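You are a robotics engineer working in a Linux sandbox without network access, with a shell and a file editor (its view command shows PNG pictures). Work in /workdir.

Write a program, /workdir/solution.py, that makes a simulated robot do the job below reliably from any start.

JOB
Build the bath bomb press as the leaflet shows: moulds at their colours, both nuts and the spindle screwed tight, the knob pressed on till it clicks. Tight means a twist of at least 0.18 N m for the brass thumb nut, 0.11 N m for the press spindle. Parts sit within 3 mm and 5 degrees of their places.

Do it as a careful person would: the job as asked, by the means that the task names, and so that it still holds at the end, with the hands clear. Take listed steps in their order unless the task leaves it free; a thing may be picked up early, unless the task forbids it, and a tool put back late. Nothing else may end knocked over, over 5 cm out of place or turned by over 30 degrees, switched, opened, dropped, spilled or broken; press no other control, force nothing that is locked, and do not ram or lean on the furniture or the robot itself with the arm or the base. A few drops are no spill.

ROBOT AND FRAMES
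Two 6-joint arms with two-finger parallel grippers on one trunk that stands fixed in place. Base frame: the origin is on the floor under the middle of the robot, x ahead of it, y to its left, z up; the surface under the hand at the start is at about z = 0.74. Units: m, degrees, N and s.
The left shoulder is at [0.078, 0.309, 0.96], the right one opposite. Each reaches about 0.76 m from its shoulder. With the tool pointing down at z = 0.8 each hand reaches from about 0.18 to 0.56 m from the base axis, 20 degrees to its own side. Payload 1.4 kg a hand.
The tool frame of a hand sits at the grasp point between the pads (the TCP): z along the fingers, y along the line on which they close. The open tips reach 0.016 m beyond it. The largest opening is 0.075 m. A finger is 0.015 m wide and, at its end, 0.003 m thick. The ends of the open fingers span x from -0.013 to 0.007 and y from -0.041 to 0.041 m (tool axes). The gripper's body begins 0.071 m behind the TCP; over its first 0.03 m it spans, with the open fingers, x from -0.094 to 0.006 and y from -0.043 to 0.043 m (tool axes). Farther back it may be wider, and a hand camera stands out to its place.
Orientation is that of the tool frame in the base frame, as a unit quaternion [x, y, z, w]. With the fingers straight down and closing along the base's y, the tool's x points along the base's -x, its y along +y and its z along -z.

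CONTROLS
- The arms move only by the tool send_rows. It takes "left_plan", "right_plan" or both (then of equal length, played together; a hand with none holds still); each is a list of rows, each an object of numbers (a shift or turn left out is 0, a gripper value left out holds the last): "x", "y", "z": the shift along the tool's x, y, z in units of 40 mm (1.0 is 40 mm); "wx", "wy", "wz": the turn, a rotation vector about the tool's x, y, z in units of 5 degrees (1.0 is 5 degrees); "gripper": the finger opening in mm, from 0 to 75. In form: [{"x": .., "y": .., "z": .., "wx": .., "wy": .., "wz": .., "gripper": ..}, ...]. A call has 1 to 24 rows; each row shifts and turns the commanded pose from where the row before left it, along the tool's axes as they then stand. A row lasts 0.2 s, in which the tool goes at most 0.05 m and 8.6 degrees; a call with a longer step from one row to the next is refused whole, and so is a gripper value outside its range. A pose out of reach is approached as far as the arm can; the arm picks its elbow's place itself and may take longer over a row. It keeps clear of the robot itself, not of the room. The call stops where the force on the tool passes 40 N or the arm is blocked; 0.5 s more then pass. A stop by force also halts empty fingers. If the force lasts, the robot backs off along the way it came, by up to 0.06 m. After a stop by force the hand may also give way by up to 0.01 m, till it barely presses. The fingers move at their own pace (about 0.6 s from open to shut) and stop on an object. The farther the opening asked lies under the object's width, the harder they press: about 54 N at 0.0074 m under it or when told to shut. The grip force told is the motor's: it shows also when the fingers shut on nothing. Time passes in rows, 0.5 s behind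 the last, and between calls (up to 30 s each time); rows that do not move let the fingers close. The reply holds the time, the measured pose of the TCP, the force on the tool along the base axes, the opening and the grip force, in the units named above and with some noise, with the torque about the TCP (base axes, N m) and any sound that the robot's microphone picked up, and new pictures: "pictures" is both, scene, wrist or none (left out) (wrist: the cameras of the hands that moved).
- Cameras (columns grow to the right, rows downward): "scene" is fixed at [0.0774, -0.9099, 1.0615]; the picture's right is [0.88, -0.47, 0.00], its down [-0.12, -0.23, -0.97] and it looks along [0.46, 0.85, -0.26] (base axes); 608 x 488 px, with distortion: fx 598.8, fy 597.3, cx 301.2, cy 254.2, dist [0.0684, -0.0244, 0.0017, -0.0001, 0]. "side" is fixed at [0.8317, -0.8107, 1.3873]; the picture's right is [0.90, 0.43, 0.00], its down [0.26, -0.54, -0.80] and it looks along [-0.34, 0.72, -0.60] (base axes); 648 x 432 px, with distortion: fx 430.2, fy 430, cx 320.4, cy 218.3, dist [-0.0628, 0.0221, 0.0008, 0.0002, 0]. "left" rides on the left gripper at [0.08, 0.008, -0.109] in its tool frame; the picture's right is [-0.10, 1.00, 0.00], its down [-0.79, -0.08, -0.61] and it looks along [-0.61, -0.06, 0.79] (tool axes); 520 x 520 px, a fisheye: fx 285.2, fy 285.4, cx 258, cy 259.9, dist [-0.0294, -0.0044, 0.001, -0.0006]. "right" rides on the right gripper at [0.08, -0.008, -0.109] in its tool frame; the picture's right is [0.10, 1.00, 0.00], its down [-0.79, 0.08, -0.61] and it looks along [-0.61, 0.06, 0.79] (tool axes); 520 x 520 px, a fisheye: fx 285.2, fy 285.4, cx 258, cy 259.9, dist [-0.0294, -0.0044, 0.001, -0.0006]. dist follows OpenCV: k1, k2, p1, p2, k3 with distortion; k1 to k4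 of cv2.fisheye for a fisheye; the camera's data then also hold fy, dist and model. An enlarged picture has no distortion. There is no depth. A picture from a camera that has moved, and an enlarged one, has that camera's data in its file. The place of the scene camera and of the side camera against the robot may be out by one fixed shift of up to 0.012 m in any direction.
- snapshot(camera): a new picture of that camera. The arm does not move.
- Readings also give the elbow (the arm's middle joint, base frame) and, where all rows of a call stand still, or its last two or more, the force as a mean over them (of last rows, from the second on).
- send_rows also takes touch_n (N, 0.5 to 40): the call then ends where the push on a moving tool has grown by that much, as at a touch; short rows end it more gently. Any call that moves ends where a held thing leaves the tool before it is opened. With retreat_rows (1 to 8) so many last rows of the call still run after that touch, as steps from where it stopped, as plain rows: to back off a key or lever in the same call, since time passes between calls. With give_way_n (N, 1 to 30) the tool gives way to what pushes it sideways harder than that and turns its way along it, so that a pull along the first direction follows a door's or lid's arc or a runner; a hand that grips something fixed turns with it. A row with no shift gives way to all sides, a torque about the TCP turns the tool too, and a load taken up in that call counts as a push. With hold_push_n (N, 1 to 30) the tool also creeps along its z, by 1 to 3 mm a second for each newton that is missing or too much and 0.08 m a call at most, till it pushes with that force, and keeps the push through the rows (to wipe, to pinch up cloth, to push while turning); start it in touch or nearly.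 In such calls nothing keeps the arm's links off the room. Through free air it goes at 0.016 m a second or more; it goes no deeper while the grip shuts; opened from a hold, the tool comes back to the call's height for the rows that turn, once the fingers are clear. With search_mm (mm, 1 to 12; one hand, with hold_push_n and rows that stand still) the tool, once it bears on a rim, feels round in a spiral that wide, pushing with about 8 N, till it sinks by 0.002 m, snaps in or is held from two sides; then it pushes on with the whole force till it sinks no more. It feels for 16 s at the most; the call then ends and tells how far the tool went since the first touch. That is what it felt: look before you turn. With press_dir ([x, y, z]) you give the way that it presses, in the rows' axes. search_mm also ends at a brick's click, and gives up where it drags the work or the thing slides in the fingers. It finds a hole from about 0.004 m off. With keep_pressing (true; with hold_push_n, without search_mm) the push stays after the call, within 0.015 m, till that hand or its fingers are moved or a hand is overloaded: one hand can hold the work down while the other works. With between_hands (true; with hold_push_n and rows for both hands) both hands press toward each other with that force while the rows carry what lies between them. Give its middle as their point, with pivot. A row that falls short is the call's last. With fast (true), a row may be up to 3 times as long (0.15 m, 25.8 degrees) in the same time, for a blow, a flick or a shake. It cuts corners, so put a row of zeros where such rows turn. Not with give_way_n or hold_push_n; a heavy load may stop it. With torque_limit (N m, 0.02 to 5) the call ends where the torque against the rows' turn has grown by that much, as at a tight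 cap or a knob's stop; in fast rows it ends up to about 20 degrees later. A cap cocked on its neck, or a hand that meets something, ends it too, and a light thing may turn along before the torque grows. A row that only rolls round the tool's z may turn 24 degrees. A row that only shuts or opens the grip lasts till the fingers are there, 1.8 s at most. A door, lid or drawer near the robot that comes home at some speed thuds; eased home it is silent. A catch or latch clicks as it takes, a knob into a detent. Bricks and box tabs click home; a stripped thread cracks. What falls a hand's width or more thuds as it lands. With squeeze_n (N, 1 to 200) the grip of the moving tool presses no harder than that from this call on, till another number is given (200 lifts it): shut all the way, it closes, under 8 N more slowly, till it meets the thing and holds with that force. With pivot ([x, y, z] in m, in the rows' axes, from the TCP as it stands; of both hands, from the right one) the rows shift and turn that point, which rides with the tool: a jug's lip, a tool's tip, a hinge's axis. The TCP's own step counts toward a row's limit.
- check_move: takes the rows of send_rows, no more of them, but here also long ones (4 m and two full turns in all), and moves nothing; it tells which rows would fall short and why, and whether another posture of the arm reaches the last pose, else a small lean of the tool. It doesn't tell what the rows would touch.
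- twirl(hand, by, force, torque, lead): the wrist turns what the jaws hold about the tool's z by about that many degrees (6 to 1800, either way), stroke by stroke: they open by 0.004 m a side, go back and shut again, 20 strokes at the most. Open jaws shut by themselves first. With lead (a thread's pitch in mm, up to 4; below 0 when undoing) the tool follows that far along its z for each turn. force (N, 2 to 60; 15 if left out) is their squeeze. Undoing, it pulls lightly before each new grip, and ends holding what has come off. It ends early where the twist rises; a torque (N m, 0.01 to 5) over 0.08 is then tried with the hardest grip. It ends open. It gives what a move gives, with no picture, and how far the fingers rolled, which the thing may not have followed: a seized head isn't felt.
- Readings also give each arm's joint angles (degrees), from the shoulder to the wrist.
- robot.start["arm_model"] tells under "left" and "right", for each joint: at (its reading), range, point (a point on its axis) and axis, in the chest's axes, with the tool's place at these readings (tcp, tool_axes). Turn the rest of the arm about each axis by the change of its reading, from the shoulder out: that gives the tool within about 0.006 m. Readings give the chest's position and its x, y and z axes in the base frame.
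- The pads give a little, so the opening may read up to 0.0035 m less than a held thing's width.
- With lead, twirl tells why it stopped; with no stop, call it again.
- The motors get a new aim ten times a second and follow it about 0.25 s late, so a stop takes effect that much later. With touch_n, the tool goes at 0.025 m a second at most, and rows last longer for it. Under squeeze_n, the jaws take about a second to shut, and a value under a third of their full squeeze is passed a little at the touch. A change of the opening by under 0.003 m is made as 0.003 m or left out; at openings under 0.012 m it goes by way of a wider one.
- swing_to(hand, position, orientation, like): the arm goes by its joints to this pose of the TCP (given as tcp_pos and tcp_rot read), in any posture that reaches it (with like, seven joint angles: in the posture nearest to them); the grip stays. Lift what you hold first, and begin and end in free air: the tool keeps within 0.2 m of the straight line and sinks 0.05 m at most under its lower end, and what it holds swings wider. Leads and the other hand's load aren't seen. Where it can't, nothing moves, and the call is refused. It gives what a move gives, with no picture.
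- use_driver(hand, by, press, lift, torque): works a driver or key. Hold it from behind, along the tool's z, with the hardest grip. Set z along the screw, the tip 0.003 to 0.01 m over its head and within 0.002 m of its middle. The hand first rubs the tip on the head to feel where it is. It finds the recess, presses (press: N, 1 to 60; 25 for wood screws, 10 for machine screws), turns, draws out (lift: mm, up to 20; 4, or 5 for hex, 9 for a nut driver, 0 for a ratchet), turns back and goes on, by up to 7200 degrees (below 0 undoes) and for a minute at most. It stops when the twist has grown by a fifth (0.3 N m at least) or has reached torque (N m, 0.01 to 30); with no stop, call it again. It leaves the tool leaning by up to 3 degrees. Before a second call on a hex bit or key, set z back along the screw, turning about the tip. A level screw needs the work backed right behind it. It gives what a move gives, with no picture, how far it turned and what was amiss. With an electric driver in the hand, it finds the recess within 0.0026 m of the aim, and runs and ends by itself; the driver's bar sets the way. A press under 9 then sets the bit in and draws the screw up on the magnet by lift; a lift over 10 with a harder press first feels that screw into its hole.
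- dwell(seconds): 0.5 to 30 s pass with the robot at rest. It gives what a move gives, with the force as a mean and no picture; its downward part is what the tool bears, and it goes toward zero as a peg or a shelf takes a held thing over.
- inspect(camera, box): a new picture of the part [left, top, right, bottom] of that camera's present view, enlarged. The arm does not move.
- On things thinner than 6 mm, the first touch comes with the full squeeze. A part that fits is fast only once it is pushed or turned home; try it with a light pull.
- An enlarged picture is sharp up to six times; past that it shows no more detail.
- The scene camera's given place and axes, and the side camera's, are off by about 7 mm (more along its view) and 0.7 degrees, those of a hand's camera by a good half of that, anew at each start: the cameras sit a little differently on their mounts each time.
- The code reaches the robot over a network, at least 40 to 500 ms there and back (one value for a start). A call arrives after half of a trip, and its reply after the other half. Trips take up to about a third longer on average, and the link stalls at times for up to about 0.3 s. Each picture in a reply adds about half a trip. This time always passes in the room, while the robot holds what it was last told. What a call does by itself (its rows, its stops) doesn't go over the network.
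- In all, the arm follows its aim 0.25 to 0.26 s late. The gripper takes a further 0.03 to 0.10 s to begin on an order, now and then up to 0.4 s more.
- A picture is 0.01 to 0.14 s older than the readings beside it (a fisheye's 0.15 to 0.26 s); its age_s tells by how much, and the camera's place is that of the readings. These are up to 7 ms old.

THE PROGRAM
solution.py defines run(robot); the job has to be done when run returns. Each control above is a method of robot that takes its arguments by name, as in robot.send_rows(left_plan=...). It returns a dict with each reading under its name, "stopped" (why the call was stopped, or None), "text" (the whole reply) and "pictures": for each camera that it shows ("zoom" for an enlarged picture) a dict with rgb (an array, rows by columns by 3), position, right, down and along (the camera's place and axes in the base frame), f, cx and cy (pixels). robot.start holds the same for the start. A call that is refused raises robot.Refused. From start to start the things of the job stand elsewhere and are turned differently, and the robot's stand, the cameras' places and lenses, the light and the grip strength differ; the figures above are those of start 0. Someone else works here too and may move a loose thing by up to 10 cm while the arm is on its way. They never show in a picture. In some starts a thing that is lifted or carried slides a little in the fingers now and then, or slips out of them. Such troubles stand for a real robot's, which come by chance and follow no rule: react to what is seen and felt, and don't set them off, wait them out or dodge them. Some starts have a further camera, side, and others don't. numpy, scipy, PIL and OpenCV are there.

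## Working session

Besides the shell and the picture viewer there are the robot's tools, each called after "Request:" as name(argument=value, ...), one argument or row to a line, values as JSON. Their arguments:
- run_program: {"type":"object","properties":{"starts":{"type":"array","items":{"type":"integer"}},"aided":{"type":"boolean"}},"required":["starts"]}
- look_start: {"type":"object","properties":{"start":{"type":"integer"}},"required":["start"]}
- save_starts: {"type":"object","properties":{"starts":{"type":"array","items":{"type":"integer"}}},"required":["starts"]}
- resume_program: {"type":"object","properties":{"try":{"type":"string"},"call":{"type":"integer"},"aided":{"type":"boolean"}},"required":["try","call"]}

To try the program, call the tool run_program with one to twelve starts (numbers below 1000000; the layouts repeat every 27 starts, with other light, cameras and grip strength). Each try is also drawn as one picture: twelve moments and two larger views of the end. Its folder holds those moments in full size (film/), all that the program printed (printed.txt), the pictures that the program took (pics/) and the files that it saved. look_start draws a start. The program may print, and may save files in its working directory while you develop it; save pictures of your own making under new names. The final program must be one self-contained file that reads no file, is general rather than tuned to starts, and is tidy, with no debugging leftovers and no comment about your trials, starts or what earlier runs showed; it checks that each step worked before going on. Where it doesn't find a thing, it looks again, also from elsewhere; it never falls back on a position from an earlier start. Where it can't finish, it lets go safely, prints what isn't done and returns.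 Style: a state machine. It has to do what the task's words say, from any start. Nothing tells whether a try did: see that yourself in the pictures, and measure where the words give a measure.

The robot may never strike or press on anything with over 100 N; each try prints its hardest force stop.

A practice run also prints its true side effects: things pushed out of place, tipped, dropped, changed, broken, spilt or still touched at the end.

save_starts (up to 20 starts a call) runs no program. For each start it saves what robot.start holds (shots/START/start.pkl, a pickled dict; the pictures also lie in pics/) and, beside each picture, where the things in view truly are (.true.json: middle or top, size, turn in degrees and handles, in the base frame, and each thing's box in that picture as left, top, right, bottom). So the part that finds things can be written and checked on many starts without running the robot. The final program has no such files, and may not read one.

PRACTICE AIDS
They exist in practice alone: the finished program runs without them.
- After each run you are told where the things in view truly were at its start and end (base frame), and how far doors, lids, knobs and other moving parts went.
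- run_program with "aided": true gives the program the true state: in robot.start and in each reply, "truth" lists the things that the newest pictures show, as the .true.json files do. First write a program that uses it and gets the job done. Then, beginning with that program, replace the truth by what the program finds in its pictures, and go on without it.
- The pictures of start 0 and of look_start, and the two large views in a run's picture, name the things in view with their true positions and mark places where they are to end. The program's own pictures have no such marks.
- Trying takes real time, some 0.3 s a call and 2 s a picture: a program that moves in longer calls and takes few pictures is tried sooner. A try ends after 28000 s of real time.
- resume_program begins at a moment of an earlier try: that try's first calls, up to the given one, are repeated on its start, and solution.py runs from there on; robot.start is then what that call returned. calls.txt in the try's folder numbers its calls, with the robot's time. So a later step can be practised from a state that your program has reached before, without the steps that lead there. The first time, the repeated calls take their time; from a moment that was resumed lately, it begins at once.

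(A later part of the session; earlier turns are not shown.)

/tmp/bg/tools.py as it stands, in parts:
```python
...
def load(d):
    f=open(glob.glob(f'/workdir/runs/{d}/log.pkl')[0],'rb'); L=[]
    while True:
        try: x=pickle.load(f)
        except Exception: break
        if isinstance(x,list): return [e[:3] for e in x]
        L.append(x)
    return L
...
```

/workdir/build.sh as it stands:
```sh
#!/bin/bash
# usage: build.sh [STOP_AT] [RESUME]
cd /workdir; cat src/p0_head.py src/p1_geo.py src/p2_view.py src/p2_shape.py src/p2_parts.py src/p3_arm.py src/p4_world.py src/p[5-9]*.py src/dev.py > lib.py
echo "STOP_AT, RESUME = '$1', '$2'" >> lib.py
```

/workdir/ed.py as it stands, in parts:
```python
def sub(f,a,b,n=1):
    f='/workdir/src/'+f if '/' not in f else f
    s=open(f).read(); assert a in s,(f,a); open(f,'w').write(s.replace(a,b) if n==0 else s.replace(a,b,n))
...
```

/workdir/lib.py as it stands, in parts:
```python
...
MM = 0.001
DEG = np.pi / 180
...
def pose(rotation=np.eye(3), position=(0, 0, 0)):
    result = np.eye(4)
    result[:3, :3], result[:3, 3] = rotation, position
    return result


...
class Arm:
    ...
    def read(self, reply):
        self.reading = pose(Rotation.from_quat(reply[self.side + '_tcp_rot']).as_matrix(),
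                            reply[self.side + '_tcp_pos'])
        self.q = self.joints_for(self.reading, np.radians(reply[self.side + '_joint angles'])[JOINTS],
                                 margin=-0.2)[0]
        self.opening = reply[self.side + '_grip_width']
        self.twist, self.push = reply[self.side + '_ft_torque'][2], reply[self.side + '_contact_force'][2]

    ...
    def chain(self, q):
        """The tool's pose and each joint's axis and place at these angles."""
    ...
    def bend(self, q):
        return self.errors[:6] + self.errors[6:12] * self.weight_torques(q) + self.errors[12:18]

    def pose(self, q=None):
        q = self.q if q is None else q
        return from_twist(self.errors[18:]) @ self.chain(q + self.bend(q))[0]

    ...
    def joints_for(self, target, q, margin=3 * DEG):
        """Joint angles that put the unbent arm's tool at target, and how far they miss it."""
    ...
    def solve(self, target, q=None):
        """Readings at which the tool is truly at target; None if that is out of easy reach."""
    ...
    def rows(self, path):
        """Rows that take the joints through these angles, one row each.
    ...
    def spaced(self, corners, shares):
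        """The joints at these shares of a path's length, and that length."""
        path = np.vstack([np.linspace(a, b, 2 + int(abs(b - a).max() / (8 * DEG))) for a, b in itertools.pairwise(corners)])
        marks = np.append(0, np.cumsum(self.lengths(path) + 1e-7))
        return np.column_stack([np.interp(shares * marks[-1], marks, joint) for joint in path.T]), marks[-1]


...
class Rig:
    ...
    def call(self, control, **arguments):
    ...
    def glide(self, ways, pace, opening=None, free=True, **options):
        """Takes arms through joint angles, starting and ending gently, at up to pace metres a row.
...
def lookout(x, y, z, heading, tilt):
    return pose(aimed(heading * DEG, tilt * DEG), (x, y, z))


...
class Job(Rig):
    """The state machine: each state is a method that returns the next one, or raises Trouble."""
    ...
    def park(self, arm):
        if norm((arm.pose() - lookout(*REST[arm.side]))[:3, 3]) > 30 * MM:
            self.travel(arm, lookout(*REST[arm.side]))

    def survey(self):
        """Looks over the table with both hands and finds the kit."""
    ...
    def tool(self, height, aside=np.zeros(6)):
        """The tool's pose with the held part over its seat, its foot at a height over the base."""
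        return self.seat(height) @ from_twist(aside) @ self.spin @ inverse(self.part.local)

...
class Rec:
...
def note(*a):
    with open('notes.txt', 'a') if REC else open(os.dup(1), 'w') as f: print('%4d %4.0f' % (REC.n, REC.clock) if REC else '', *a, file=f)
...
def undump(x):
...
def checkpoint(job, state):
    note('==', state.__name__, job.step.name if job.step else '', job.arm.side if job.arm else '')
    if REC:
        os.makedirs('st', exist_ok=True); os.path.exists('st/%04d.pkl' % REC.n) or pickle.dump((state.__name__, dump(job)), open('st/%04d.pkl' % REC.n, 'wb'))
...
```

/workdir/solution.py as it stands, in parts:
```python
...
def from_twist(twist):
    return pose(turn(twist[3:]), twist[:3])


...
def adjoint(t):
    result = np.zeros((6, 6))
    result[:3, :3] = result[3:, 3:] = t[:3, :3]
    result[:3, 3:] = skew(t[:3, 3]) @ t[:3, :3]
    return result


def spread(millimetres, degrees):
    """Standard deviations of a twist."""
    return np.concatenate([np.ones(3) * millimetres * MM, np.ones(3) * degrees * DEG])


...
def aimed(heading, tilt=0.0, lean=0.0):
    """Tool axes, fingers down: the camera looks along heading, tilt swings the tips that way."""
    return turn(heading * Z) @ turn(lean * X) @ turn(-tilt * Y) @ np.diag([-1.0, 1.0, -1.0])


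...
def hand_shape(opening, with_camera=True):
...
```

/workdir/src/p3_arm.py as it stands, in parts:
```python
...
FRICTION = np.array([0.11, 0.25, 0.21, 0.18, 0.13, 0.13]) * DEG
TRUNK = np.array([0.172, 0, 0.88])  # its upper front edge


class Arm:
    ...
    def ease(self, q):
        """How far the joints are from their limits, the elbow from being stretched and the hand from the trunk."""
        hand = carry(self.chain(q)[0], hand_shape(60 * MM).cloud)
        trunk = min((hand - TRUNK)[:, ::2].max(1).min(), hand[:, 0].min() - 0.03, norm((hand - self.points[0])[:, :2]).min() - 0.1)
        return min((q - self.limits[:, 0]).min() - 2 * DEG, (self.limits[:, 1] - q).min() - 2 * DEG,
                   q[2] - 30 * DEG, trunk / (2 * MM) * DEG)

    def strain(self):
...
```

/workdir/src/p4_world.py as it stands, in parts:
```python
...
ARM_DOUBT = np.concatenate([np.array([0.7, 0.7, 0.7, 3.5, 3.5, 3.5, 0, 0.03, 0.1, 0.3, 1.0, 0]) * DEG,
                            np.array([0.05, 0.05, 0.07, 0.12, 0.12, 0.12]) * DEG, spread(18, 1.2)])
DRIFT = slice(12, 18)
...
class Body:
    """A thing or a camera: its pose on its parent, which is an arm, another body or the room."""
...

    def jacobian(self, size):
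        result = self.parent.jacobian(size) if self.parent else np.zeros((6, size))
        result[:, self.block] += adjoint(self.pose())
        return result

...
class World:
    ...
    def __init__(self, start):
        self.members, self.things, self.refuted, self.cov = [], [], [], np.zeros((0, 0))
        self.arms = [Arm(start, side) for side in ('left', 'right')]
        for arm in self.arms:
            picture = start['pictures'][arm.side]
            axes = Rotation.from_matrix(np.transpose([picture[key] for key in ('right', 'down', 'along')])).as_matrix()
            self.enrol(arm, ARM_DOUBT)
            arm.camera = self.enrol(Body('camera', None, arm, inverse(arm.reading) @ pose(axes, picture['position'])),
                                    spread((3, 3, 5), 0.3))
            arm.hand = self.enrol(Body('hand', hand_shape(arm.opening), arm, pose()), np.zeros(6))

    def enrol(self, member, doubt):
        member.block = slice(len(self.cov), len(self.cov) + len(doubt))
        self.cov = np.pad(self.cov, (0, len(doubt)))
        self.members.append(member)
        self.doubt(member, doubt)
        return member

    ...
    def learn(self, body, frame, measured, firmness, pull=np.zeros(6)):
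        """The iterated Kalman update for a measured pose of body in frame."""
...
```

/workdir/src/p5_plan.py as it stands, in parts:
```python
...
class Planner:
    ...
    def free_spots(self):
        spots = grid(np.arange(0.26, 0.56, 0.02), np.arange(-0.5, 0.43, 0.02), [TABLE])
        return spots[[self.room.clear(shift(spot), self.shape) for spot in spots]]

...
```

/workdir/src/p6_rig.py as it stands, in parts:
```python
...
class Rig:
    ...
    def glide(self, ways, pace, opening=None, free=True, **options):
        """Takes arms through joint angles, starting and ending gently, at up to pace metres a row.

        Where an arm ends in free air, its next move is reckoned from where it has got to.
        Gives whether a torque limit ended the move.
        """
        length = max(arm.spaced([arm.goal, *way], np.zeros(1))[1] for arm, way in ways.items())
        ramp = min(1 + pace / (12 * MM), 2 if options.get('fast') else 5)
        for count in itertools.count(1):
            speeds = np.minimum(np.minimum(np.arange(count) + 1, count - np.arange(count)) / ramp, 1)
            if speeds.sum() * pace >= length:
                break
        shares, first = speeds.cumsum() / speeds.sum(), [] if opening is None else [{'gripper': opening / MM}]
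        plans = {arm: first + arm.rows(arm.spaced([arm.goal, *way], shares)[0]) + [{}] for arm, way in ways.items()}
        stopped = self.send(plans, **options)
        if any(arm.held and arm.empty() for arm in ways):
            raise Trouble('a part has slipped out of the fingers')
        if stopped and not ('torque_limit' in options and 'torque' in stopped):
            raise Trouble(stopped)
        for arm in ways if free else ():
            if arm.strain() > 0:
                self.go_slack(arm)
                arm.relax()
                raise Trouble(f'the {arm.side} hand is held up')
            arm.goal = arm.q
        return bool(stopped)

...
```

```bash
cd /workdir; cat > t50.py <<'E'
from rp import *
import sys
A={k:undump(v) for k,v in pickle.load(open('/tmp/arms.pkl','rb')).items()}
a=A['026_start41','right']; L=load(sys.argv[1]); a.read(L[0][2]); cmd=a.reading.copy()
T=lookout(0.48,-0.305,0.91,0,0); q=a.joints_for(T,a.rest)[0]
a.errors[18:]=0; a.errors[18:21]=-(a.pose(q)-T)[:3,3]+(0.0007,0,0.002); print(a.errors[18:21]/MM)
def lin(q,lam,at=0):
    b=q+a.bend(q); tool,axes,points=a.chain(b if at else q); J=np.hstack([np.cross(axes, tool[:3, 3] - points), axes]).T
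    t=b+J.T@np.linalg.solve(J@J.T+lam**2*np.eye(6),np.r_[a.errors[18:21],0,0,0]); return t,(a.chain(t)[0]-a.pose(q))[:3,3]/MM
for i,(n,k,r) in enumerate(L):
    if n=='send_rows' and 'right_plan' in k:
        a.read(r)
        if len(k['right_plan'])>1 and i in (1,13,16,38,41,56,58,61,64,67,70,76,85,91,94,97,100):
            print(i,(a.q/DEG).round(),*[str((lin(a.q,l)[0]/DEG).round()[1:4])+str(lin(a.q,l)[1].round()) for l in (0,0.02,0.05)])
E
./py t50.py 026_start41; ./py t45.py 026:41 2>&1 | cut -c1-200 | sed -n 1,70p
```

```text
[43.53 -4.4  -4.76]
1 [25. 24. 80. 60. 94. 15.] [32. 71. 71.][-2. -0. -3.] [32. 71. 71.][-2. -0. -3.] [31. 73. 70.][-5. -1. -4.]
13 [-21.  39.  61.  60.  98.  31.] [51. 43. 77.][-5.  2. -4.] [50. 44. 76.][-6.  2. -5.] [48. 48. 74.][-11.   3.  -7.]
16 [-19.  40.  60.  46.  84. -16.] [53. 41. 62.][-6.  2. -5.] [52. 42. 62.][-7.  2. -5.] [50. 47. 59.][-11.   3.  -7.]
38 [10. 10. 92. 80. 83. 70.] [19. 84. 90.][-1. -0. -3.] [18. 84. 90.][-1. -0. -3.] [18. 85. 89.][-4.  0. -4.]
41 [10. 10. 92. 80. 83. 70.] [19. 84. 90.][-1. -0. -3.] [18. 84. 90.][-1. -0. -3.] [18. 85. 89.][-4.  0. -4.]
56 [ 10.  30.  65.  40.  83. 100.] [41. 50. 54.][-3. -1. -4.] [41. 51. 54.][-4. -1. -4.] [39. 54. 52.][-8. -1. -6.]
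58 [ 15.  50.  51.  40.  83. 109.] [64. 27. 60.][-10.  -3.  -5.] [63. 29. 59.][-11.  -3.  -5.] [60. 36. 55.][-15.  -3.  -7.]
61 [ 15.  53.  45.  40.  83. 109.] [70. 17. 62.][-14.  -4.  -6.] [68. 20. 60.][-14.  -4.  -6.] [63. 30. 55.][-18.  -4.  -7.]
64 [ 15.  56.  41.  39.  83. 109.] [75.  8. 65.][-20.  -5.  -8.] [72. 13. 62.][-19.  -5.  -7.] [66. 26. 55.][-21.  -5.  -8.]
67 [ 15.  59.  38.  40.  83. 109.] [79.  1. 67.][-25.  -6.  -9.] [76.  8. 64.][-22.  -5.  -8.] [69. 23. 56.][-23.  -5.  -8.]
70 [ 15.  60.  42.  39.  83. 109.] [78. 10. 65.][-19.  -5.  -6.] [76. 14. 62.][-19.  -5.  -6.] [70. 27. 56.][-21.  -5.  -6.]
76 [ 15.  64.  40.  39.  83. 109.] [84.  4. 66.][-24.  -6.  -5.] [81. 10. 63.][-22.  -5.  -5.] [75. 24. 56.][-24.  -5.  -5.]
85 [ 15.  52.  38.  51.  83. 109.] [72.  2. 77.][-22.  -5. -11.] [69.  9. 73.][-20.  -5. -10.] [62. 24. 65.][-20.  -4. -10.]
91 [ 15.  51.  38.  64.  83. 109.] [71.  4. 89.][-20.  -5. -11.] [68. 10. 86.][-19.  -4. -10.] [61. 25. 79.][-20.  -4. -10.]
94 [ 15.  51.  38.  65.  83. 109.] [71.  3. 91.][-21.  -5. -11.] [68. 10. 87.][-19.  -4. -10.] [61. 24. 80.][-20.  -4. -10.]
97 [ 15.  51.  38.  66.  83. 109.] [72.  3. 91.][-21.  -5. -11.] [68.  9. 88.][-19.  -4. -10.] [61. 24. 80.][-20.  -4. -10.]
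100 [ 15.  51.  38.  66.  83. 109.] [71.  3. 91.][-21.  -5. -11.] [68. 10. 88.][-19.  -4. -10.] [61. 24. 80.][-20.  -4. -10.]
22 61.6 [ 9.  9. 92. 60. 82. 69.] tcp [ 3.51 -3.42  1.08] rot [ 0.18  0.6  -0.04] dq [-0.47  0.67 -0.86  0.79 -0.3  -0.4 ] ba0.83 tu0.65 ba0.99 nu0.86 pl0.82
25 64.1 [10.  9. 92. 66. 82. 70.] tcp [ 0.95 -1.29  0.12] rot [0.07 0.49 0.07] dq [-0.16  0.39 -0.37  0.48 -0.14 -0.22] ba0.84 tu0.65 ba0.99 nu0.80 nu0.86 pl0.79
28 66.4 [10.  9. 92. 70. 83. 69.] tcp [-0.06  0.13 -0.1 ] rot [0.29 0.42 0.07] dq [-0.05  0.24 -0.12  0.26 -0.35 -0.12] ba0.85 tu0.62 ba0.99 nu0.84 nu0.88 pl0.82
31 68.7 [10.  9. 92. 73. 82. 70.] tcp [-1.21  0.04 -1.16] rot [ 0.23  0.05 -0.06] dq [-0.03 -0.11  0.35 -0.23 -0.23  0.  ] ba0.87 tu0.87 ba0.99 nu0.83 nu0.88 pl0.83
34 71.0 [10.  9. 92. 76. 82. 70.] tcp [-0.08  0.45 -0.74] rot [ 0.15  0.11 -0.  ] dq [ 0.01  0.09  0.08 -0.08 -0.17 -0.01] ba0.88 ba0.98 nu0.82 nu0.90 pl0.87
37 73.3 [10.  9. 92. 79. 83. 70.] tcp [-0.06  0.98 -0.55] rot [0.3  0.11 0.07] dq [ 0.05  0.1   0.07 -0.1  -0.3  -0.08] ba0.87 ba0.98 nu0.81 nu0.89 pl0.86
40 75.6 [10.  9. 92. 80. 83. 70.] tcp [ 0.39  0.24 -1.02] rot [ 0.23  0.   -0.02] dq [-0.04  0.08  0.14 -0.25 -0.21 -0.06] ba0.86 ba0.95 nu0.82 nu0.86 pl0.85
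43 77.9 [10.  9. 92. 80. 83. 70.] tcp [ 1.07  0.52 -0.21] rot [ 0.11  0.02 -0.11] dq [-0.02  0.16 -0.11 -0.06 -0.13  0.07] ba0.85 ba0.95 nu0.81 nu0.87 pl0.87
46 80.4 [10.  9. 92. 79. 83. 70.] tcp [-0.53  1.02 -0.28] rot [0.18 0.02 0.05] dq [ 0.08 -0.03  0.11 -0.09 -0.19  0.  ] ba0.87 ba0.97 nu0.79 nu0.89 pl0.85
49 82.9 [10.  9. 92. 73. 83. 70.] tcp [-0.68  1.07 -0.25] rot [0.15 0.12 0.1 ] dq [ 0.11  0.03  0.06  0.01 -0.17 -0.  ] ba0.87 tu0.81 ba0.99 nu0.84 nu0.88 pl0.84
52 85.4 [10.  9. 92. 66. 83. 70.] tcp [0.24 0.77 1.37] rot [0.1  0.51 0.09] dq [ 0.04  0.31 -0.5   0.67 -0.19 -0.04] ba0.84 tu0.65 ba0.99 nu0.76 nu0.89 pl0.79
55 87.9 [10.  9. 92. 60. 83. 70.] tcp [-0.38  0.54  1.42] rot [0.1  0.45 0.02] dq [ 0.02  0.16 -0.4   0.65 -0.18  0.02] ba0.84 tu0.63 ba0.99 nu0.88 pl0.79
60 94.6 [ 15.  49.  50.  39.  83. 108.] tcp [-11.61  -4.36  -2.38] rot [ 0.05  0.17 -0.07] dq [-0.08 -0.89  1.79 -0.61 -0.09 -0.  ] ba0.73 ba0.81 nu0.71 pl0.99
63 96.7 [ 15.  53.  43.  40.  83. 108.] tcp [-9.35 -2.79 -3.45] rot [-0.03  0.13 -0.02] dq [ 0.01 -0.49  1.34 -0.6  -0.   -0.  ] ba0.72 ba0.80 nu0.67 nu0.89 pl0.99
66 98.8 [ 15.  55.  40.  39.  83. 108.] tcp [-6.26 -0.81 -4.03] rot [-0.09  0.17  0.03] dq [ 0.1  -0.16  0.89 -0.47  0.07  0.02] ba0.74 ba0.77 nu0.69 nu0.84 pl1.00
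69 100.9 [ 15.  58.  39.  40.  83. 109.] tcp [-5.66  0.02 -5.46] rot [-0.08  0.36  0.04] dq [ 0.14  0.06  0.79 -0.43  0.03  0.08] ba0.78 ba0.81 nu0.69 nu0.83 pl1.00
72 103.4 [ 15.  61.  41.  40.  83. 109.] tcp [11.25  5.71 27.53] rot [ 1.03 -4.33  0.19] dq [ 0.22 -1.46 -1.18 -1.81  0.12 -0.02] ba0.79 ba0.78 nu0.71 nu0.84 pl0.99
75 106.6 [ 14.  63.  37.  41.  82. 108.] tcp [-6.26  0.84 -3.67] rot [-0.21  0.43  0.22] dq [ 0.22 -0.05  0.61 -0.03  0.07 -0.05] ba0.76 ba0.73 nu0.71 nu0.88 pl1.00
78 109.0 [ 14.  65.  39.  39.  82. 109.] tcp [1.31 2.8  2.08] rot [-0.02 -0.27  0.19] dq [ 0.2  -0.06 -0.25  0.03  0.07 -0.02] ba0.77 ba0.71 nu0.69 nu0.86 pl1.00
81 111.9 [ 14.  57.  39.  41.  83. 108.] tcp [-1.04  2.84 -5.43] rot [-0.13  0.35  0.29] dq [ 0.25  0.42  0.18 -0.23  0.   -0.06] ba0.80 ba0.79 nu0.73 nu0.85 pl1.00
84 114.2 [ 14.  55.  42.  41.  83. 108.] tcp [ 8.84  4.35 11.48] rot [ 0.36 -2.1   0.25] dq [ 0.17 -0.18 -1.05 -0.91  0.12 -0.15] ba0.77 ba0.76 nu0.74 nu0.87 pl0.99
87 116.7 [ 14.  51.  37.  50.  83. 108.] tcp [-1.12  1.19 -5.77] rot [0.06 0.24 0.18] dq [ 0.11  0.36  0.44 -0.56 -0.14 -0.02] ba0.74 ba0.77 nu0.75 pl0.99
90 119.4 [ 14.  51.  38.  59.  82. 108.] tcp [ 1.07  2.59 -4.58] rot [-0.28  0.35  0.07] dq [ 0.23  0.49 -0.01 -0.11  0.22  0.1 ] ba0.75 tu0.13 ba0.77 pl0.97
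93 121.7 [ 14.  51.  38.  64.  83. 108.] tcp [ 0.99  0.76 -5.42] rot [-0.06  0.53  0.23] dq [ 0.02  0.55  0.09 -0.1  -0.12 -0.18] ba0.77 tu0.56 ba0.82 pl0.98
96 124.0 [ 14.  51.  37.  65.  83. 108.] tcp [ 0.05 -0.1  -5.34] rot [-0.06  0.3   0.17] dq [-0.01  0.4   0.3  -0.37 -0.06 -0.18] ba0.79 tu0.61 ba0.81 pl0.97
99 126.3 [ 14.  51.  37.  65.  83. 108.] tcp [ 1.91  0.43 -4.76] rot [-0.12 -0.01  0.15] dq [ 0.02  0.45  0.17 -0.57  0.08 -0.16] ba0.78 tu0.60 ba0.82 pl0.97
102 128.8 [ 14.  50.  38.  65.  83. 108.] tcp [ 3.14  0.73 -3.37] rot [-0.08 -0.21  0.2 ] dq [ 0.02  0.43 -0.02 -0.58  0.09 -0.2 ] ba0.77 tu0.60 ba0.80 pl0.97
105 131.3 [ 14.  50.  38.  64.  83. 108.] tcp [-1.07  0.24 -3.99] rot [-0.03  0.4   0.22] dq [ 0.03  0.26  0.26 -0.09 -0.11 -0.16] ba0.78 tu0.59 ba0.83 pl0.97
108 133.9 [ 14.  51.  37.  60.  83. 108.] tcp [-2.27  0.84 -4.3 ] rot [-0.17  0.36  0.03] dq [ 0.15  0.17  0.4  -0.17  0.1   0.08] ba0.76 tu0.30 ba0.77 pl0.97
```

```bash
cd /workdir; cp -r src bak/src_v4; cat ed.py; cat > e1.py <<'E'
from ed import *
sub('src/p3_arm.py','''TRUNK = np.array([0.172, 0, 0.88])  # its upper front edge
''','''TRUNK = np.array([0.172, 0, 0.88])  # its upper front edge
MID_REACH = np.array([0.42, 0, -0.01])  # from the shoulder; the readings are true there
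''')
sub('src/p3_arm.py','''    def jacobian(self, size):
        _, axes, points = self.chain(self.q + self.bend(self.q))
        screws = adjoint(from_twist(self.errors[18:])) @ np.hstack([np.cross(points, axes), axes]).T
''','''    def screws(self, q):
        _, axes, points = self.chain(q)
        return np.hstack([np.cross(points, axes), axes]).T

    def jacobian(self, size):
        screws = adjoint(from_twist(self.errors[18:])) @ self.screws(self.q + self.bend(self.q))
''')
sub('src/p3_arm.py','''        """How far the joints are from their limits, the elbow from being stretched and the hand from the trunk."""
''','''        """How far the joints, read and true, are from their limits and from a stretched elbow, and the hand from the trunk."""
        both = np.array([q, q + self.errors[:6] + np.linalg.solve(self.screws(q), self.errors[18:])])
''')
sub('src/p3_arm.py','''        return min((q - self.limits[:, 0]).min() - 2 * DEG, (self.limits[:, 1] - q).min() - 2 * DEG,
                   q[2] - 30 * DEG, trunk / (2 * MM) * DEG)
''','''        return min((both - self.limits[:, 0]).min() - 2 * DEG, (self.limits[:, 1] - both).min() - 2 * DEG,
                   (both[:, 2] - np.array([30, 18]) * DEG).min(), trunk / (2 * MM) * DEG)
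''')
sub('src/p4_world.py','spread(18, 1.2)])','spread(30, 0.6)])')
sub('src/p4_world.py','''            arm.hand = self.enrol(Body('hand', hand_shape(arm.opening), arm, pose()), np.zeros(6))
''','''            arm.hand = self.enrol(Body('hand', hand_shape(arm.opening), arm, pose()), np.zeros(6))
            middle = pose(aimed(0), arm.points[0] + MID_REACH)
            arm.q = arm.joints_for(middle, arm.q)[0]
            self.learn(arm.hand, None, middle, np.diag(spread(2.5, 90) ** -2))
            arm.read(start)
''')
E
./py e1.py; ./build.sh; cat t30.py; cat solution.py | tail -50
```

```text
def sub(f,a,b,n=1):
    f='/workdir/src/'+f if '/' not in f else f
    s=open(f).read(); assert a in s,(f,a); open(f,'w').write(s.replace(a,b) if n==0 else s.replace(a,b,n))
def cut(f,a,b,new):
    f='/workdir/src/'+f if '/' not in f else f
    s=open(f).read(); i=s.index(a); j=s.index(b,i) if b else len(s); open(f,'w').write(s[:i]+new+s[j:])
from rp import *
import sys,time
for run in sys.argv[1:]:
    J,state=at(run,0); out=[]; lib.note=lambda *a: out.append(a) if a[0] in('  found','  unsure','missing') else None; lib.shown=lambda *a:None; t0=time.time()
    J.survey(); T=truth_poses(int(run.split(':')[1])); G=T[0][1]@inverse(J.base.local); o=[]; M={}
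    for a in out:
        if a[0]=='  found': M.setdefault(a[1],[]).append(a[2])
    for b in J.world.things:
        p=(G@b.local)[:3,3]; c=[t[:3,3] for k,t in T if k==b.name]; e=min([p-x for x in c],key=norm) if c else p; m=M.get(b.name,[0]).pop(0)
        if norm(e)>0.005 or m<0.7 or b.name=='bar': o.append('%s %.2f %s'%(b.name[:7],m,(e*1000).round().astype(int)))
    print(run,'%.0fs'%(time.time()-t0),J.missing(),'; '.join(o),*[a[1:] for a in out if a[0]=='  unsure' and a[1:]],flush=True)
def checkpoint(job, state):
    note('==', state.__name__, job.step.name if job.step else '', job.arm.side if job.arm else '')
    if REC:
        os.makedirs('st', exist_ok=True); os.path.exists('st/%04d.pkl' % REC.n) or pickle.dump((state.__name__, dump(job)), open('st/%04d.pkl' % REC.n, 'wb'))
def restore(path):
    name, d = pickle.load(open(path, 'rb')); job = undump(d); return job, getattr(job, name)
def run(robot):
    global REC
    REC = Rec(robot)
    if RESUME:
        job, state = restore(RESUME); job.robot = REC; [setattr(a.hand,'shape',hand_shape(a.opening)) for a in job.arms]; REC.n = int(RESUME[-8:-4])
    else:
        job = Job(REC); state = job.survey
    REC.job = job; t0 = time.time(); said = []
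    try:
        while state:
            checkpoint(job, state); REC.state = state.__name__
            try:
                state = state()
            except Trouble as trouble:
                note('TROUBLE', trouble); said.append('%d %s: %s' % (REC.n, job.step.name, str(trouble)[-45:])); state = job.recover
    except Exception:
        note(traceback.format_exc()); print(traceback.format_exc()[-300:])
    print('%.0f s real, %.0f s;' % (time.time() - t0, REC.clock), '; '.join(said[:12]))
DROP = {}
SKIP = ()
def skipped(step): return any(s in step.name for s in SKIP)
STOP_AT, RESUME = '', ''
def run(robot):
    global REC
    REC = Rec(robot); REC.state = ''; job = Job(REC); REC.job = job; job.survey(); checkpoint(job, job.choose)
    a = job.right; job.park(job.left)
    def go(q, pace=30 * MM):
        q = np.array(q) * DEG
        try:
            job.glide({a: [q]}, pace, free=False)
        except Trouble as t: note('TROUBLE', t)
        r = job.call('send_rows', right_plan=[{}])
        note('  ', q / DEG, (a.q - q) / DEG, (a.reading - a.chain(q)[0])[:3, 3] / MM, r['right_contact_force'], [v for k, v in r.items() if 'allow' in k])
    note('q4 sweep, elbow bent')
    for q4 in (60, 66, 70, 73, 76, 79, 82, 85, 79, 73, 66, 60):
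        go([10, 10, 92, q4, 83, 70]); job.call('snapshot', camera='right')
    note('q3 sweep')
    go([10, 30, 65, 40, 83, 100])
    for q3 in (50, 44, 40, 36, 33, 30, 27, 36, 44):
        go([15, 80 - 0.6 * q3, q3, 40, 83, 109]); job.call('snapshot', camera='right')
    note('both')
    for q4 in (50, 60, 64, 68, 72, 76, 68, 60):
        go([15, 52, 38, q4, 83, 109]); job.call('snapshot', camera='right')
    job.park(a)
```

```bash
cd /workdir; sed -i "s|print(run,'%.0fs'%(time.time()-t0),|print(run,'%.0fs'%(time.time()-t0),'G',(T[0][1]-J.base.local)[:3,3]/MM,[(a.errors[3]/DEG).round(1) for a in J.arms],|" t30.py
(nohup nice ./py t30.py 023:68 023:73 023:55 020:51 020:27 > t30a.out 2>&1 &)
cp lib.py solution.py; cat >> solution.py <<'E'
def run(robot):
    global REC
    REC = Rec(robot); REC.state = ''; job = Job(REC); REC.job = job; job.survey(); checkpoint(job, job.choose)
    a = job.right; job.park(job.left)
    far, near = np.array([-25, 5, 100, 66, 92, -22]) * DEG, np.array([10, 14, 88, 61, 83, 70]) * DEG
    def snap(): job.call('snapshot', camera='right')
    for how in ('plain', 'rows5', 'rows12', 'dwell', 'calls', 'slow'):
        job.glide({a: [far]}, 42 * MM); job.call('send_rows', right_plan=[{}] * 10)
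        note(how)
        way = a.spaced([a.goal, near], np.array([0.03, 0.09, 0.18, 0.28, 0.39, 0.5, 0.61, 0.72, 0.82, 0.91, 0.97, 1] if how != 'slow' else [0.03, 0.09, 0.18, 0.28, 0.39, 0.5, 0.61, 0.72, 0.82, 0.89, 0.94, 0.97, 0.985, 0.995, 1]))[0]
        job.call('send_rows', right_plan=a.rows(way) + [{}] * {'rows5': 5, 'rows12': 12}.get(how, 1))
        if how == 'dwell': job.call('dwell', seconds=2)
        if how == 'calls':
            for _ in range(2): job.call('send_rows', right_plan=[{}])
        snap(); snap(); job.call('send_rows', right_plan=[{}] * 24); snap()
        a.goal = a.q
    job.park(a)
E
```

```text
(no output)
```

Request:
run_program(
  starts=[41],
  aided=true,
)

```text
start 41: the program ran to its end; ended at 156 s after 65 calls; force stops 0; side effects: none; picture: runs/027_start41/film.png
truly, at the start (base frame, m): press base middle [0.469, -0.065, 0.81], turned -94.0 degrees; pink lower mould middle [0.461, 0.166, 0.759], turned -90.0 degrees; mould sleeve middle [0.627, 0.417, 0.766], turned 120.0 degrees; pink upper mould middle [0.545, 0.25, 0.762], turned -90.0 degrees; yellow lower mould middle [0.461, 0.334, 0.759], turned -90.0 degrees; mould sleeve middle [0.644, 0.272, 0.77], turned -21.0 degrees; yellow upper mould middle [0.545, 0.166, 0.762], turned -90.0 degrees; teal lower mould middle [0.461, 0.25, 0.759], turned -90.0 degrees; mould sleeve middle [0.629, 0.166, 0.77], turned -90.0 degrees; teal upper mould middle [0.545, 0.334, 0.762], turned -90.0 degrees; wide press plate middle [0.59, -0.07, 0.761], turned -90.0 degrees; red head bar middle [0.657, -0.07, 0.763], turned -90.0 degrees; stop tube middle [0.56, -0.3, 0.775], turned -90.0 degrees; stop tube middle [0.609, -0.511, 0.771], turned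 -68.0 degrees; brass thumb nut middle [0.48, -0.295, 0.751], turned -90.0 degrees; brass thumb nut middle [0.451, -0.356, 0.752], turned 179.0 degrees
truly, at the end (base frame, m): press base middle [0.469, -0.065, 0.81], turned -94.0 degrees; pink lower mould middle [0.461, 0.166, 0.759], turned -90.0 degrees; mould sleeve middle [0.627, 0.417, 0.766], turned 120.0 degrees; pink upper mould middle [0.545, 0.25, 0.762], turned -90.0 degrees; yellow lower mould middle [0.461, 0.334, 0.759], turned -90.0 degrees; mould sleeve middle [0.644, 0.272, 0.77], turned -21.0 degrees; yellow upper mould middle [0.545, 0.166, 0.762], turned -90.0 degrees; teal lower mould middle [0.461, 0.25, 0.759], turned -90.0 degrees; mould sleeve middle [0.629, 0.166, 0.77], turned -90.0 degrees; teal upper mould middle [0.545, 0.334, 0.762], turned -90.0 degrees; wide press plate middle [0.59, -0.07, 0.761], turned -90.0 degrees; red head bar middle [0.657, -0.07, 0.763], turned -90.0 degrees; stop tube middle [0.56, -0.3, 0.775], turned -90.0 degrees; stop tube middle [0.609, -0.511, 0.771], turned -68.0 degrees; brass thumb nut middle [0.48, -0.295, 0.751], turned -90.0 degrees; brass thumb nut middle [0.451, -0.356, 0.752], turned 179.0 degrees
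```

```bash
cd /workdir; cat t30a.out; grep -v look runs/027_start41/notes.txt | tail -8; ./py t45.py 027:41 2>&1 | cut -c1-150
```

```text
Traceback (most recent call last):
  File "/workdir/t30.py", line 5, in <module>
    J.survey(); T=truth_poses(int(run.split(':')[1])); G=T[0][1]@inverse(J.base.local); o=[]; M={}
    ~~~~~~~~^^
  File "/workdir/lib.py", line 1708, in survey
    self.glide({arm: [drawn_in(arm, lookout(*place), arm.q)] for arm, place in zip(self.arms, places)}, 42 * MM)
    ~~~~~~~~~~^^^^^^^^^^^^^^^^^^^^^^^^^^^^^^^^^^^^^^^^^^^^^^^^^^^^^^^^^^^^^^^^^^^^^^^^^^^^^^^^^^^^^^^^^^^^^^^^^^
  File "/workdir/lib.py", line 1511, in glide
    self.go_slack(arm)
    ~~~~~~~~~~~~~^^^^^
  File "/workdir/lib.py", line 1524, in go_slack
    self.ease_off(arm)
    ~~~~~~~~~~~~~^^^^^
  File "/workdir/lib.py", line 1519, in ease_off
    self.glide({arm: [arm.q]}, 8 * MM, free=False)
    ~~~~~~~~~~^^^^^^^^^^^^^^^^^^^^^^^^^^^^^^^^^^^^
  File "/workdir/lib.py", line 1504, in glide
    stopped = self.send(plans, **options)
  File "/workdir/lib.py", line 1481, in send
    reply = self.call('send_rows', **rows, **options)
  File "/workdir/lib.py", line 1468, in call
    reply = getattr(self.robot, control)(**arguments)
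  File "/workdir/rp.py", line 12, in f
    if m!=name or k.get('camera')!=kk.get('camera'): raise End('diverged at %d: %s %s'%(s.n,name,m))
                                                     ^^^^^^^^^^^^^^^^^^^^^^^^^^^^^^^^^^^^^^^^^^^^^^^
rp.End: diverged at 5: send_rows snapshot
  18   23   route left 0.97 0.0
  21   62 plain
  28   76 rows5
  35   92 rows12
  42  109 dwell
  50  126 calls
  59  143 slow
  64  152   route right 0.981 0.0
23 65.0 [10. 14. 87. 60. 83. 70.] tcp [ 1.41 -2.91 -0.31] rot [ 0.15  0.12 -0.03] dq [-0.34  0.18 -0.14  0.09 -0.19 -0.3 ] ba0.80 tu0.69 ba0.98 nu0.86
24 65.0 [10. 14. 87. 60. 83. 70.] tcp [ 0.77 -1.67 -0.23] rot [ 0.15  0.12 -0.02] dq [-0.21  0.12 -0.08  0.07 -0.18 -0.18] ba0.82 tu0.69 ba0.99 nu0.86
26 70.6 [10. 14. 87. 60. 83. 70.] tcp [ 0.6  -0.69 -0.12] rot [ 0.13  0.14 -0.01] dq [-0.12  0.14 -0.11  0.1  -0.16 -0.09] ba0.80 tu0.69 ba0.98 nu0.86
30 80.5 [10. 13. 88. 60. 83. 69.] tcp [ 0.07 -0.79  0.1 ] rot [ 0.16  0.2  -0.01] dq [-0.13  0.1  -0.1   0.18 -0.19 -0.1 ] ba0.81 tu0.70 ba0.98 nu0.83
31 80.5 [10. 13. 88. 60. 83. 69.] tcp [-0.17 -0.3   0.1 ] rot [ 0.15  0.2  -0.02] dq [-0.08  0.08 -0.08  0.17 -0.18 -0.04] ba0.81 tu0.69 ba0.99 nu0.85
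33 86.2 [10. 13. 88. 60. 83. 69.] tcp [-0.24  0.17  0.22] rot [ 0.11  0.22 -0.02] dq [-0.03  0.08 -0.11  0.22 -0.15  0.01] ba0.81 tu0.69 ba0.98 nu0.87
37 97.5 [10. 14. 87. 60. 83. 70.] tcp [-0.43  0.22 -0.17] rot [ 0.16  0.04 -0.11] dq [-0.03 -0.05  0.1  -0.06 -0.15  0.1 ] ba0.82 tu0.69 ba0.99 nu0.88
38 97.5 [10. 14. 87. 60. 83. 70.] tcp [-0.2   0.23 -0.02] rot [ 0.16  0.04 -0.11] dq [-0.03 -0.02  0.05 -0.04 -0.15  0.1 ] ba0.81 tu0.68 ba0.99 nu0.88
40 103.2 [10. 14. 87. 60. 83. 70.] tcp [0.04 0.29 0.18] rot [ 0.17  0.03 -0.09] dq [-0.03  0.   -0.01 -0.01 -0.16  0.08] ba0.81 tu0.67 ba0.99 nu0.87 p
45 114.9 [ 9. 14. 87. 60. 82. 69.] tcp [-0.18  0.26  0.16] rot [ 0.11  0.15 -0.07] dq [-0.02  0.04 -0.06  0.13 -0.13  0.07] ba0.82 tu0.67 ba0.99 nu0.8
46 114.9 [ 9. 14. 87. 60. 82. 69.] tcp [-0.26  0.25  0.21] rot [ 0.11  0.15 -0.07] dq [-0.02  0.03 -0.06  0.15 -0.13  0.07] ba0.83 tu0.67 ba0.99 nu0.8
48 120.6 [ 9. 14. 87. 60. 82. 69.] tcp [-0.3   0.29  0.19] rot [ 0.11  0.15 -0.03] dq [-0.    0.03 -0.05  0.14 -0.13  0.05] ba0.81 tu0.68 ba0.99 nu0.8
54 131.2 [10. 13. 88. 60. 82. 69.] tcp [-0.3   0.19  0.25] rot [ 0.27  0.07 -0.03] dq [-0.05 -0.02  0.02  0.03 -0.27  0.01] ba0.81 tu0.68 ba0.98 nu0.8
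55 131.2 [10. 13. 88. 60. 82. 69.] tcp [-0.22  0.38  0.36] rot [ 0.26  0.07 -0.03] dq [-0.03 -0.01 -0.02  0.04 -0.27  0.03] ba0.80 tu0.68 ba0.99 nu0.8
57 136.9 [10. 13. 88. 60. 82. 69.] tcp [-0.05  0.47  0.45] rot [ 0.29  0.11 -0.02] dq [-0.03  0.03 -0.07  0.09 -0.3   0.02] ba0.81 tu0.68 ba0.99 nu0.8
61 146.6 [ 9. 13. 88. 60. 82. 69.] tcp [-0.34  0.87  0.66] rot [ 0.15  0.19 -0.05] dq [ 0.03  0.05 -0.14  0.23 -0.17  0.11] ba0.82 tu0.70 ba0.99 nu0.8
62 146.6 [ 9. 13. 88. 60. 82. 69.] tcp [-0.46  0.63  0.55] rot [ 0.15  0.2  -0.06] dq [ 0.01  0.03 -0.1   0.22 -0.17  0.09] ba0.82 tu0.69 ba0.98 nu0.8
64 152.3 [ 9. 13. 87. 60. 82. 69.] tcp [-0.85 -0.03 -0.04] rot [ 0.22  0.05 -0.  ] dq [-0.05 -0.08  0.13 -0.03 -0.23 -0.02] ba0.81 tu0.68 ba0.99 nu0.8
```

```bash
cd /workdir; cat > e1.py <<'E'
from ed import *
sub('src/p6_rig.py','''        plans = {arm: first + arm.rows(arm.spaced([arm.goal, *way], shares)[0]) + [{}] for arm, way in ways.items()}
''','''        settling = [{}] * (1 if options.get('fast') else min(1 + int(length / (50 * MM)), 5))
        plans = {arm: first + arm.rows(arm.spaced([arm.goal, *way], shares)[0]) + settling for arm, way in ways.items()}
''')
sub('src/p5_plan.py','np.arange(-0.5, 0.43, 0.02)','np.arange(-0.5, 0.31 - self.shape.radius, 0.02)')
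E
./py e1.py; ./build.sh; sed -i 's/^import sys,time/import sys,time; Arm.strain=lambda s:-1/' t30.py; (nohup nice ./py t30.py 023:68 023:73 023:55 > t30a.out 2>&1 &) ; (nohup nice ./py t30.py 020:51 020:27 027:41 > t30b.out 2>&1 &) ; grep -n "sticks" runs/02[23]*/notes.txt | head -20; grep -h -A1 "seated" runs/02[023]*/notes.txt | grep seated | head -5; cat src/p2_shape.py
```

```text
runs/022_start27/notes.txt:665: 447  804 TROUBLE the bar sticks
runs/023_start55/notes.txt:350: 220  323 TROUBLE the teal upper mould sticks
runs/023_start55/notes.txt:463: 292  422 TROUBLE the pink upper mould sticks
runs/023_start68/notes.txt:309: 189  333 TROUBLE the teal upper mould sticks
runs/023_start73/notes.txt:350: 209  368 TROUBLE the teal upper mould sticks
runs/023_start73/notes.txt:396: 243  421 TROUBLE the teal upper mould sticks
runs/023_start73/notes.txt:479: 298  504 TROUBLE the yellow upper mould sticks
runs/023_start73/notes.txt:521: 326  552 TROUBLE the yellow upper mould sticks
runs/023_start73/notes.txt:597: 375  623 TROUBLE the pink upper mould sticks
  56  130   seated [ 0.1  -0.93  2.39 -0.2   0.1  -0.  ]
  79  170   seated [ 0.33 -0.73 -0.2  -0.78 -0.42  0.47]
 108  215   seated [-0.95  1.17  0.64  0.29  0.4   0.17]
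 131  253   seated [-0.07 -0.54  0.27  0.22 -0.22  0.04]
 156  294   seated [-0.39 -0.06  0.36  0.03  0.05 -0.01]


# ---------------------------------------------------------------- shapes

class Shape:
    """A thing's edges, coloured spots and solids in its own frame, given in millimetres.

    Of a smooth thing only the contour shows; its upper edges run anticlockwise, its lower ones clockwise.
    A deck is the height at which other things may come to lie on it. A long thing looks much the same
    when it is shifted along its length by slide; span is how far from its middle the posts pass through it.
    A fit counts as a sighting if its merit is over sure.
    """

    def __init__(self, mass=0.0, round=False, reversible=False, smooth=False, deck=None, slide=0, sure=0.5):
        self.mass, self.round, self.reversible, self.smooth, self.deck = mass, round, reversible, smooth, deck
        self.slide, self.sure = np.diag(spread((0, slide, 0), 0) ** 2), sure
        self.span = 0.0
        self.edges = np.zeros((0, 6))
        self.spots = np.zeros((0, 3))
        self.colours = np.zeros(0, int)
        self.sides, self.tubes, self.hulls = [], [], []
        self.cloud = np.zeros((0, 3))

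    def line(self, *corners, spacing=8):
        for a, b in itertools.pairwise(np.array(corners, float)):
            count = max(2, int(norm(b - a) / spacing + 0.5))
            points = a + (b - a) * ((np.arange(count) + 0.8) / (count + 0.6))[:, None]
            self.edges = np.vstack([self.edges, np.hstack([points * MM, np.tile(unit(b - a), (count, 1))])])

    def rectangle(self, x0, x1, y0, y1, z, spacing=8):
        self.line((x0, y0, z), (x1, y0, z), (x1, y1, z), (x0, y1, z), (x0, y0, z), spacing=spacing)

    def ring(self, radius, z, x=0, y=0):
        points = circle(radius, z, x, y, int(12 + radius))
        along = unit(np.roll(points, -1, 0) - np.roll(points, 1, 0))
        self.edges = np.vstack([self.edges, np.hstack([points * MM, along])])

    def rings(self, *circles):
        for radius, z in circles:
            self.ring(radius, z)

    def band(self, colour, *circles):
        self.paint(colour, np.vstack([circle(radius, z) for radius, z in circles]))

    def paint(self, colour, points):
        self.spots = np.vstack([self.spots, np.array(points) * MM])
        self.colours = np.append(self.colours, [COLOURS.index(colour)] * len(points))

    def hull(self, corners):
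        hull = ConvexHull(np.array(corners, float) * MM)
        self.hulls.append(np.unique(hull.equations.round(6), axis=0))
        for face, others in enumerate(hull.neighbors):
            for k, other in enumerate(others):
                if other > face and hull.equations[face, :3] @ hull.equations[other, :3] < 0.98:
                    a, b = hull.points[np.delete(hull.simplices[face], k)]
                    self.cloud = np.vstack([self.cloud, np.linspace(a, b, 2 + int(norm(b - a) / (12 * MM)))])

    def box(self, x0, x1, y0, y1, z0, z1, outlined=True):
        self.hull(list(itertools.product((x0, x1), (y0, y1), (z0, z1))))
        for z in (z0, z1) * outlined:
            self.rectangle(x0, x1, y0, y1, z)

    def tube(self, radius, z0, z1, x=0, y=0, bore=0, outlined=True):
        self.tubes.append(np.array([x, y, bore, radius, z0, z1]) * MM)
        rings = [circle(radius, z, x, y, 6 + int(radius / 3)) for z in np.linspace(z0, z1, 2 + int((z1 - z0) / 15))]
        self.cloud = np.vstack([self.cloud, np.vstack(rings) * MM])
        if outlined:
            self.sides.append(self.tubes[-1])

    @cached_property
    def middle(self):
        return (self.cloud.min(0) + self.cloud.max(0)) / 2

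    @cached_property
    def centre(self):
        """The centre of mass."""
        if not self.round:
            return self.middle
        _, _, bore, radius, z0, z1 = np.transpose(self.tubes)
        return np.average((z0 + z1) / 2, weights=(radius ** 2 - bore ** 2) * (z1 - z0)) * Z

    @cached_property
    def radius(self):
        return norm(self.cloud - self.middle).max()

    def outline(self, eye):
        """Points on the edges, with the edges' directions, and on the flanks as seen from eye."""
        rays = eye - self.edges[:, :3]
        found = [self.edges[np.cross(self.edges[:, 3:], rays)[:, 2] * rays[:, 2] > 0] if self.smooth else self.edges]
        for x, y, _, radius, z0, z1 in self.sides:
            count = 2 + int((z1 - z0) / (7 * MM))
            heights = z0 + (z1 - z0) * (np.arange(count) + 0.8) / (count + 0.6)
            half = np.arccos(min(radius / norm(eye[:2] - (x, y)), 1))
            for angle in bearing(eye[:2] - (x, y)) + np.array([-half, half]):
                found.append([[x + radius * np.cos(angle), y + radius * np.sin(angle), z, 0, 0, 1] for z in heights])
        return np.vstack(found)

    def hides(self, points, eye, grow):
        """Which points the solids, grown by so much, hide from eye."""
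        rays, hidden = eye - points + 1e-9, np.zeros(len(points), bool)
        for planes in self.hulls:
            slope = rays @ planes[:, :3].T
            cut = (grow - planes[:, 3] - points @ planes[:, :3].T) / slope
            hidden |= np.where(slope > 0, cut, 1).min(1, initial=1) > np.where(slope < 0, cut, 0).max(1, initial=0)
        flat = np.square(rays[:, :2]).sum(1)
        for x, y, bore, radius, z0, z1 in self.tubes:
            ends = np.sort((np.array([z0 - grow, z1 + grow]) - points[:, 2:]) / rays[:, 2:])
            out = points[:, :2] - (x, y)
            nearest = -(out * rays[:, :2]).sum(1) / flat
            passing = np.square(out).sum(1) - nearest ** 2 * flat
            outer, inner = (np.sqrt(np.maximum(r * r - passing, 0) / flat) for r in (radius + grow, max(bore - grow, 0)))
            enter = np.maximum(np.maximum(ends[:, 0], 0), nearest - outer)
            leave = np.minimum(np.minimum(ends[:, 1], 1), nearest + outer)
            hidden |= (leave > enter) & ((enter < nearest - inner) | (leave > nearest + inner))
        return hidden

    def gap(self, points):
        """The points' distances from the solids; negative inside."""
        gaps = [(points @ planes[:, :3].T + planes[:, 3]).max(1) for planes in self.hulls]
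        for x, y, _, radius, z0, z1 in self.tubes:
            gaps.append(np.maximum(norm(points[:, :2] - (x, y)) - radius, abs(points[:, 2] - (z0 + z1) / 2) - (z1 - z0) / 2))
        return np.min(gaps, 0)


def circle(radius, z, x=0, y=0, count=12):
    angles = (np.arange(count) + 0.5) * 2 * np.pi / count
    return np.column_stack([x + radius * np.cos(angles), y + radius * np.sin(angles), np.full(count, z)])


def grid(*axes):
    return np.array(list(itertools.product(*axes)), float)
```

```bash
cd /workdir; for f in runs/02[023]*/notes.txt; do echo $f; awk '/^ *[0-9]+ +[0-9]+ == /{st=$4; nm=$5" "$6} /seated/{ if (nm ~ /upper/) {s=$0; sub(/.*\[ */,"",s); split(s,a," "); printf "%s ", a[3]} } /sits/{ if (nm ~ /upper/ && st=="release") {s=$0; sub(/.*\[ */,"",s); split(s,a," "); printf "(%s) ", a[3]} } END{print ""}' $f; done; sed -n 335,362p runs/023_start73/notes.txt | cut -c1-170
```

```text
runs/020_start27/notes.txt

runs/020_start29/notes.txt
0.84 (0.96]) -0.08 (-0.48]) 0.94 (-0.66]) 1.4 (-0.97]) 
runs/020_start36/notes.txt
2.83 2.46 (0.44]) 2.18 (-0.82]) 2.29 (-0.68]) 
runs/020_start51/notes.txt

runs/022_start27/notes.txt
0.48 (-0.53]) 1.07 (-0.95]) 2.6 2.39 (-0.99]) 
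runs/022_start28/notes.txt
1.01 (-0.26]) 2.98 2.5 (0.92]) 2.03 (-1.14]) 
runs/022_start29/notes.txt
2.51 2.15 (0.07]) 0.83 (-0.01]) 2.07 (-0.89]) 
runs/022_start51/notes.txt
0.37 (-0.43]) 2.73 2.46 (-0.67]) 1.63 (-0.51]) 
runs/023_start55/notes.txt
2.7 2.54 0.88 (0.07]) 1.11 (0.2) 3.04 2.74 2.05 (-1.1) 
runs/023_start56/notes.txt
2.33 (0.14]) 1.39 (-0.67]) 1.05 (-1.4) 
runs/023_start68/notes.txt
3.5 4.34 2.38 (0.8) 2.4 (-0.99]) 1.07 (-1.26]) 
runs/023_start73/notes.txt
5.39 5.18 2.57 2.54 2.38 (0.35]) 3.42 3.11 4.06 4.08 1.52 (0.11]) 3.83 3.66 
 200  358     look l base:0.74 tupp:0.80
 200  358 == enter teal upper mould left
 200  358     align [-0.34 -7.3  17.05 -0.76  0.44 -0.56]
 201  360     align [ 1.61  1.74 -2.78  0.18  0.11  0.62]
 202  362     align [-0.17 -0.06  0.37  0.19  0.07  0.46]
 203  362     look l base:0.77 tupp:0.83
 203  362     align [ 0.36  0.68  0.02  0.26 -0.    0.49]
 205  364     look l base:0.79 tupp:0.76
 205  364   entered [-0.35 -0.8  -4.42 -0.07 -0.46  0.28]
 205  364 == lower teal upper mould left
 207  366     look l base:0.88 sleev:0.46 tupp:0.86
 207  366   seated [ 1.6  -1.73  5.39 -0.28 -0.71 -0.35]
 209  368   shifted base [0.71 0.82 0.12 0.08 0.12 0.22] 0.78 0.92
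 209  368     look l base:0.92 sleev:0.43 tupp:0.86
 209  368   seated [ 2.11 -2.21  5.18 -0.54 -1.14 -0.42]
 209  368 TROUBLE the teal upper mould sticks
 209  368 == recover teal upper mould left
 211  371     look l sleev:0.42 tupp:0.85
 211  371 == choose teal upper mould left
 211  371 == set_down teal upper mould left
 211  371   stage [400.  40. 740.] [0. 0. 1.] [0. 0. 1.]
 211  371   route left 0.9 0.0
 213  376     look l pupp:0.17 tupp:0.81
 215  380   set down [-0.63  0.4  -1.25  0.08 -0.07  0.04]
 218  383     look l sleev:0.18 sleev:0.37 pupp:0.16 tupp:0.87
 218  383 == choose teal upper mould left
 218  383   sits [104.   123.55 -44.95] 1.0
 218  383 == plan teal upper mould left
```

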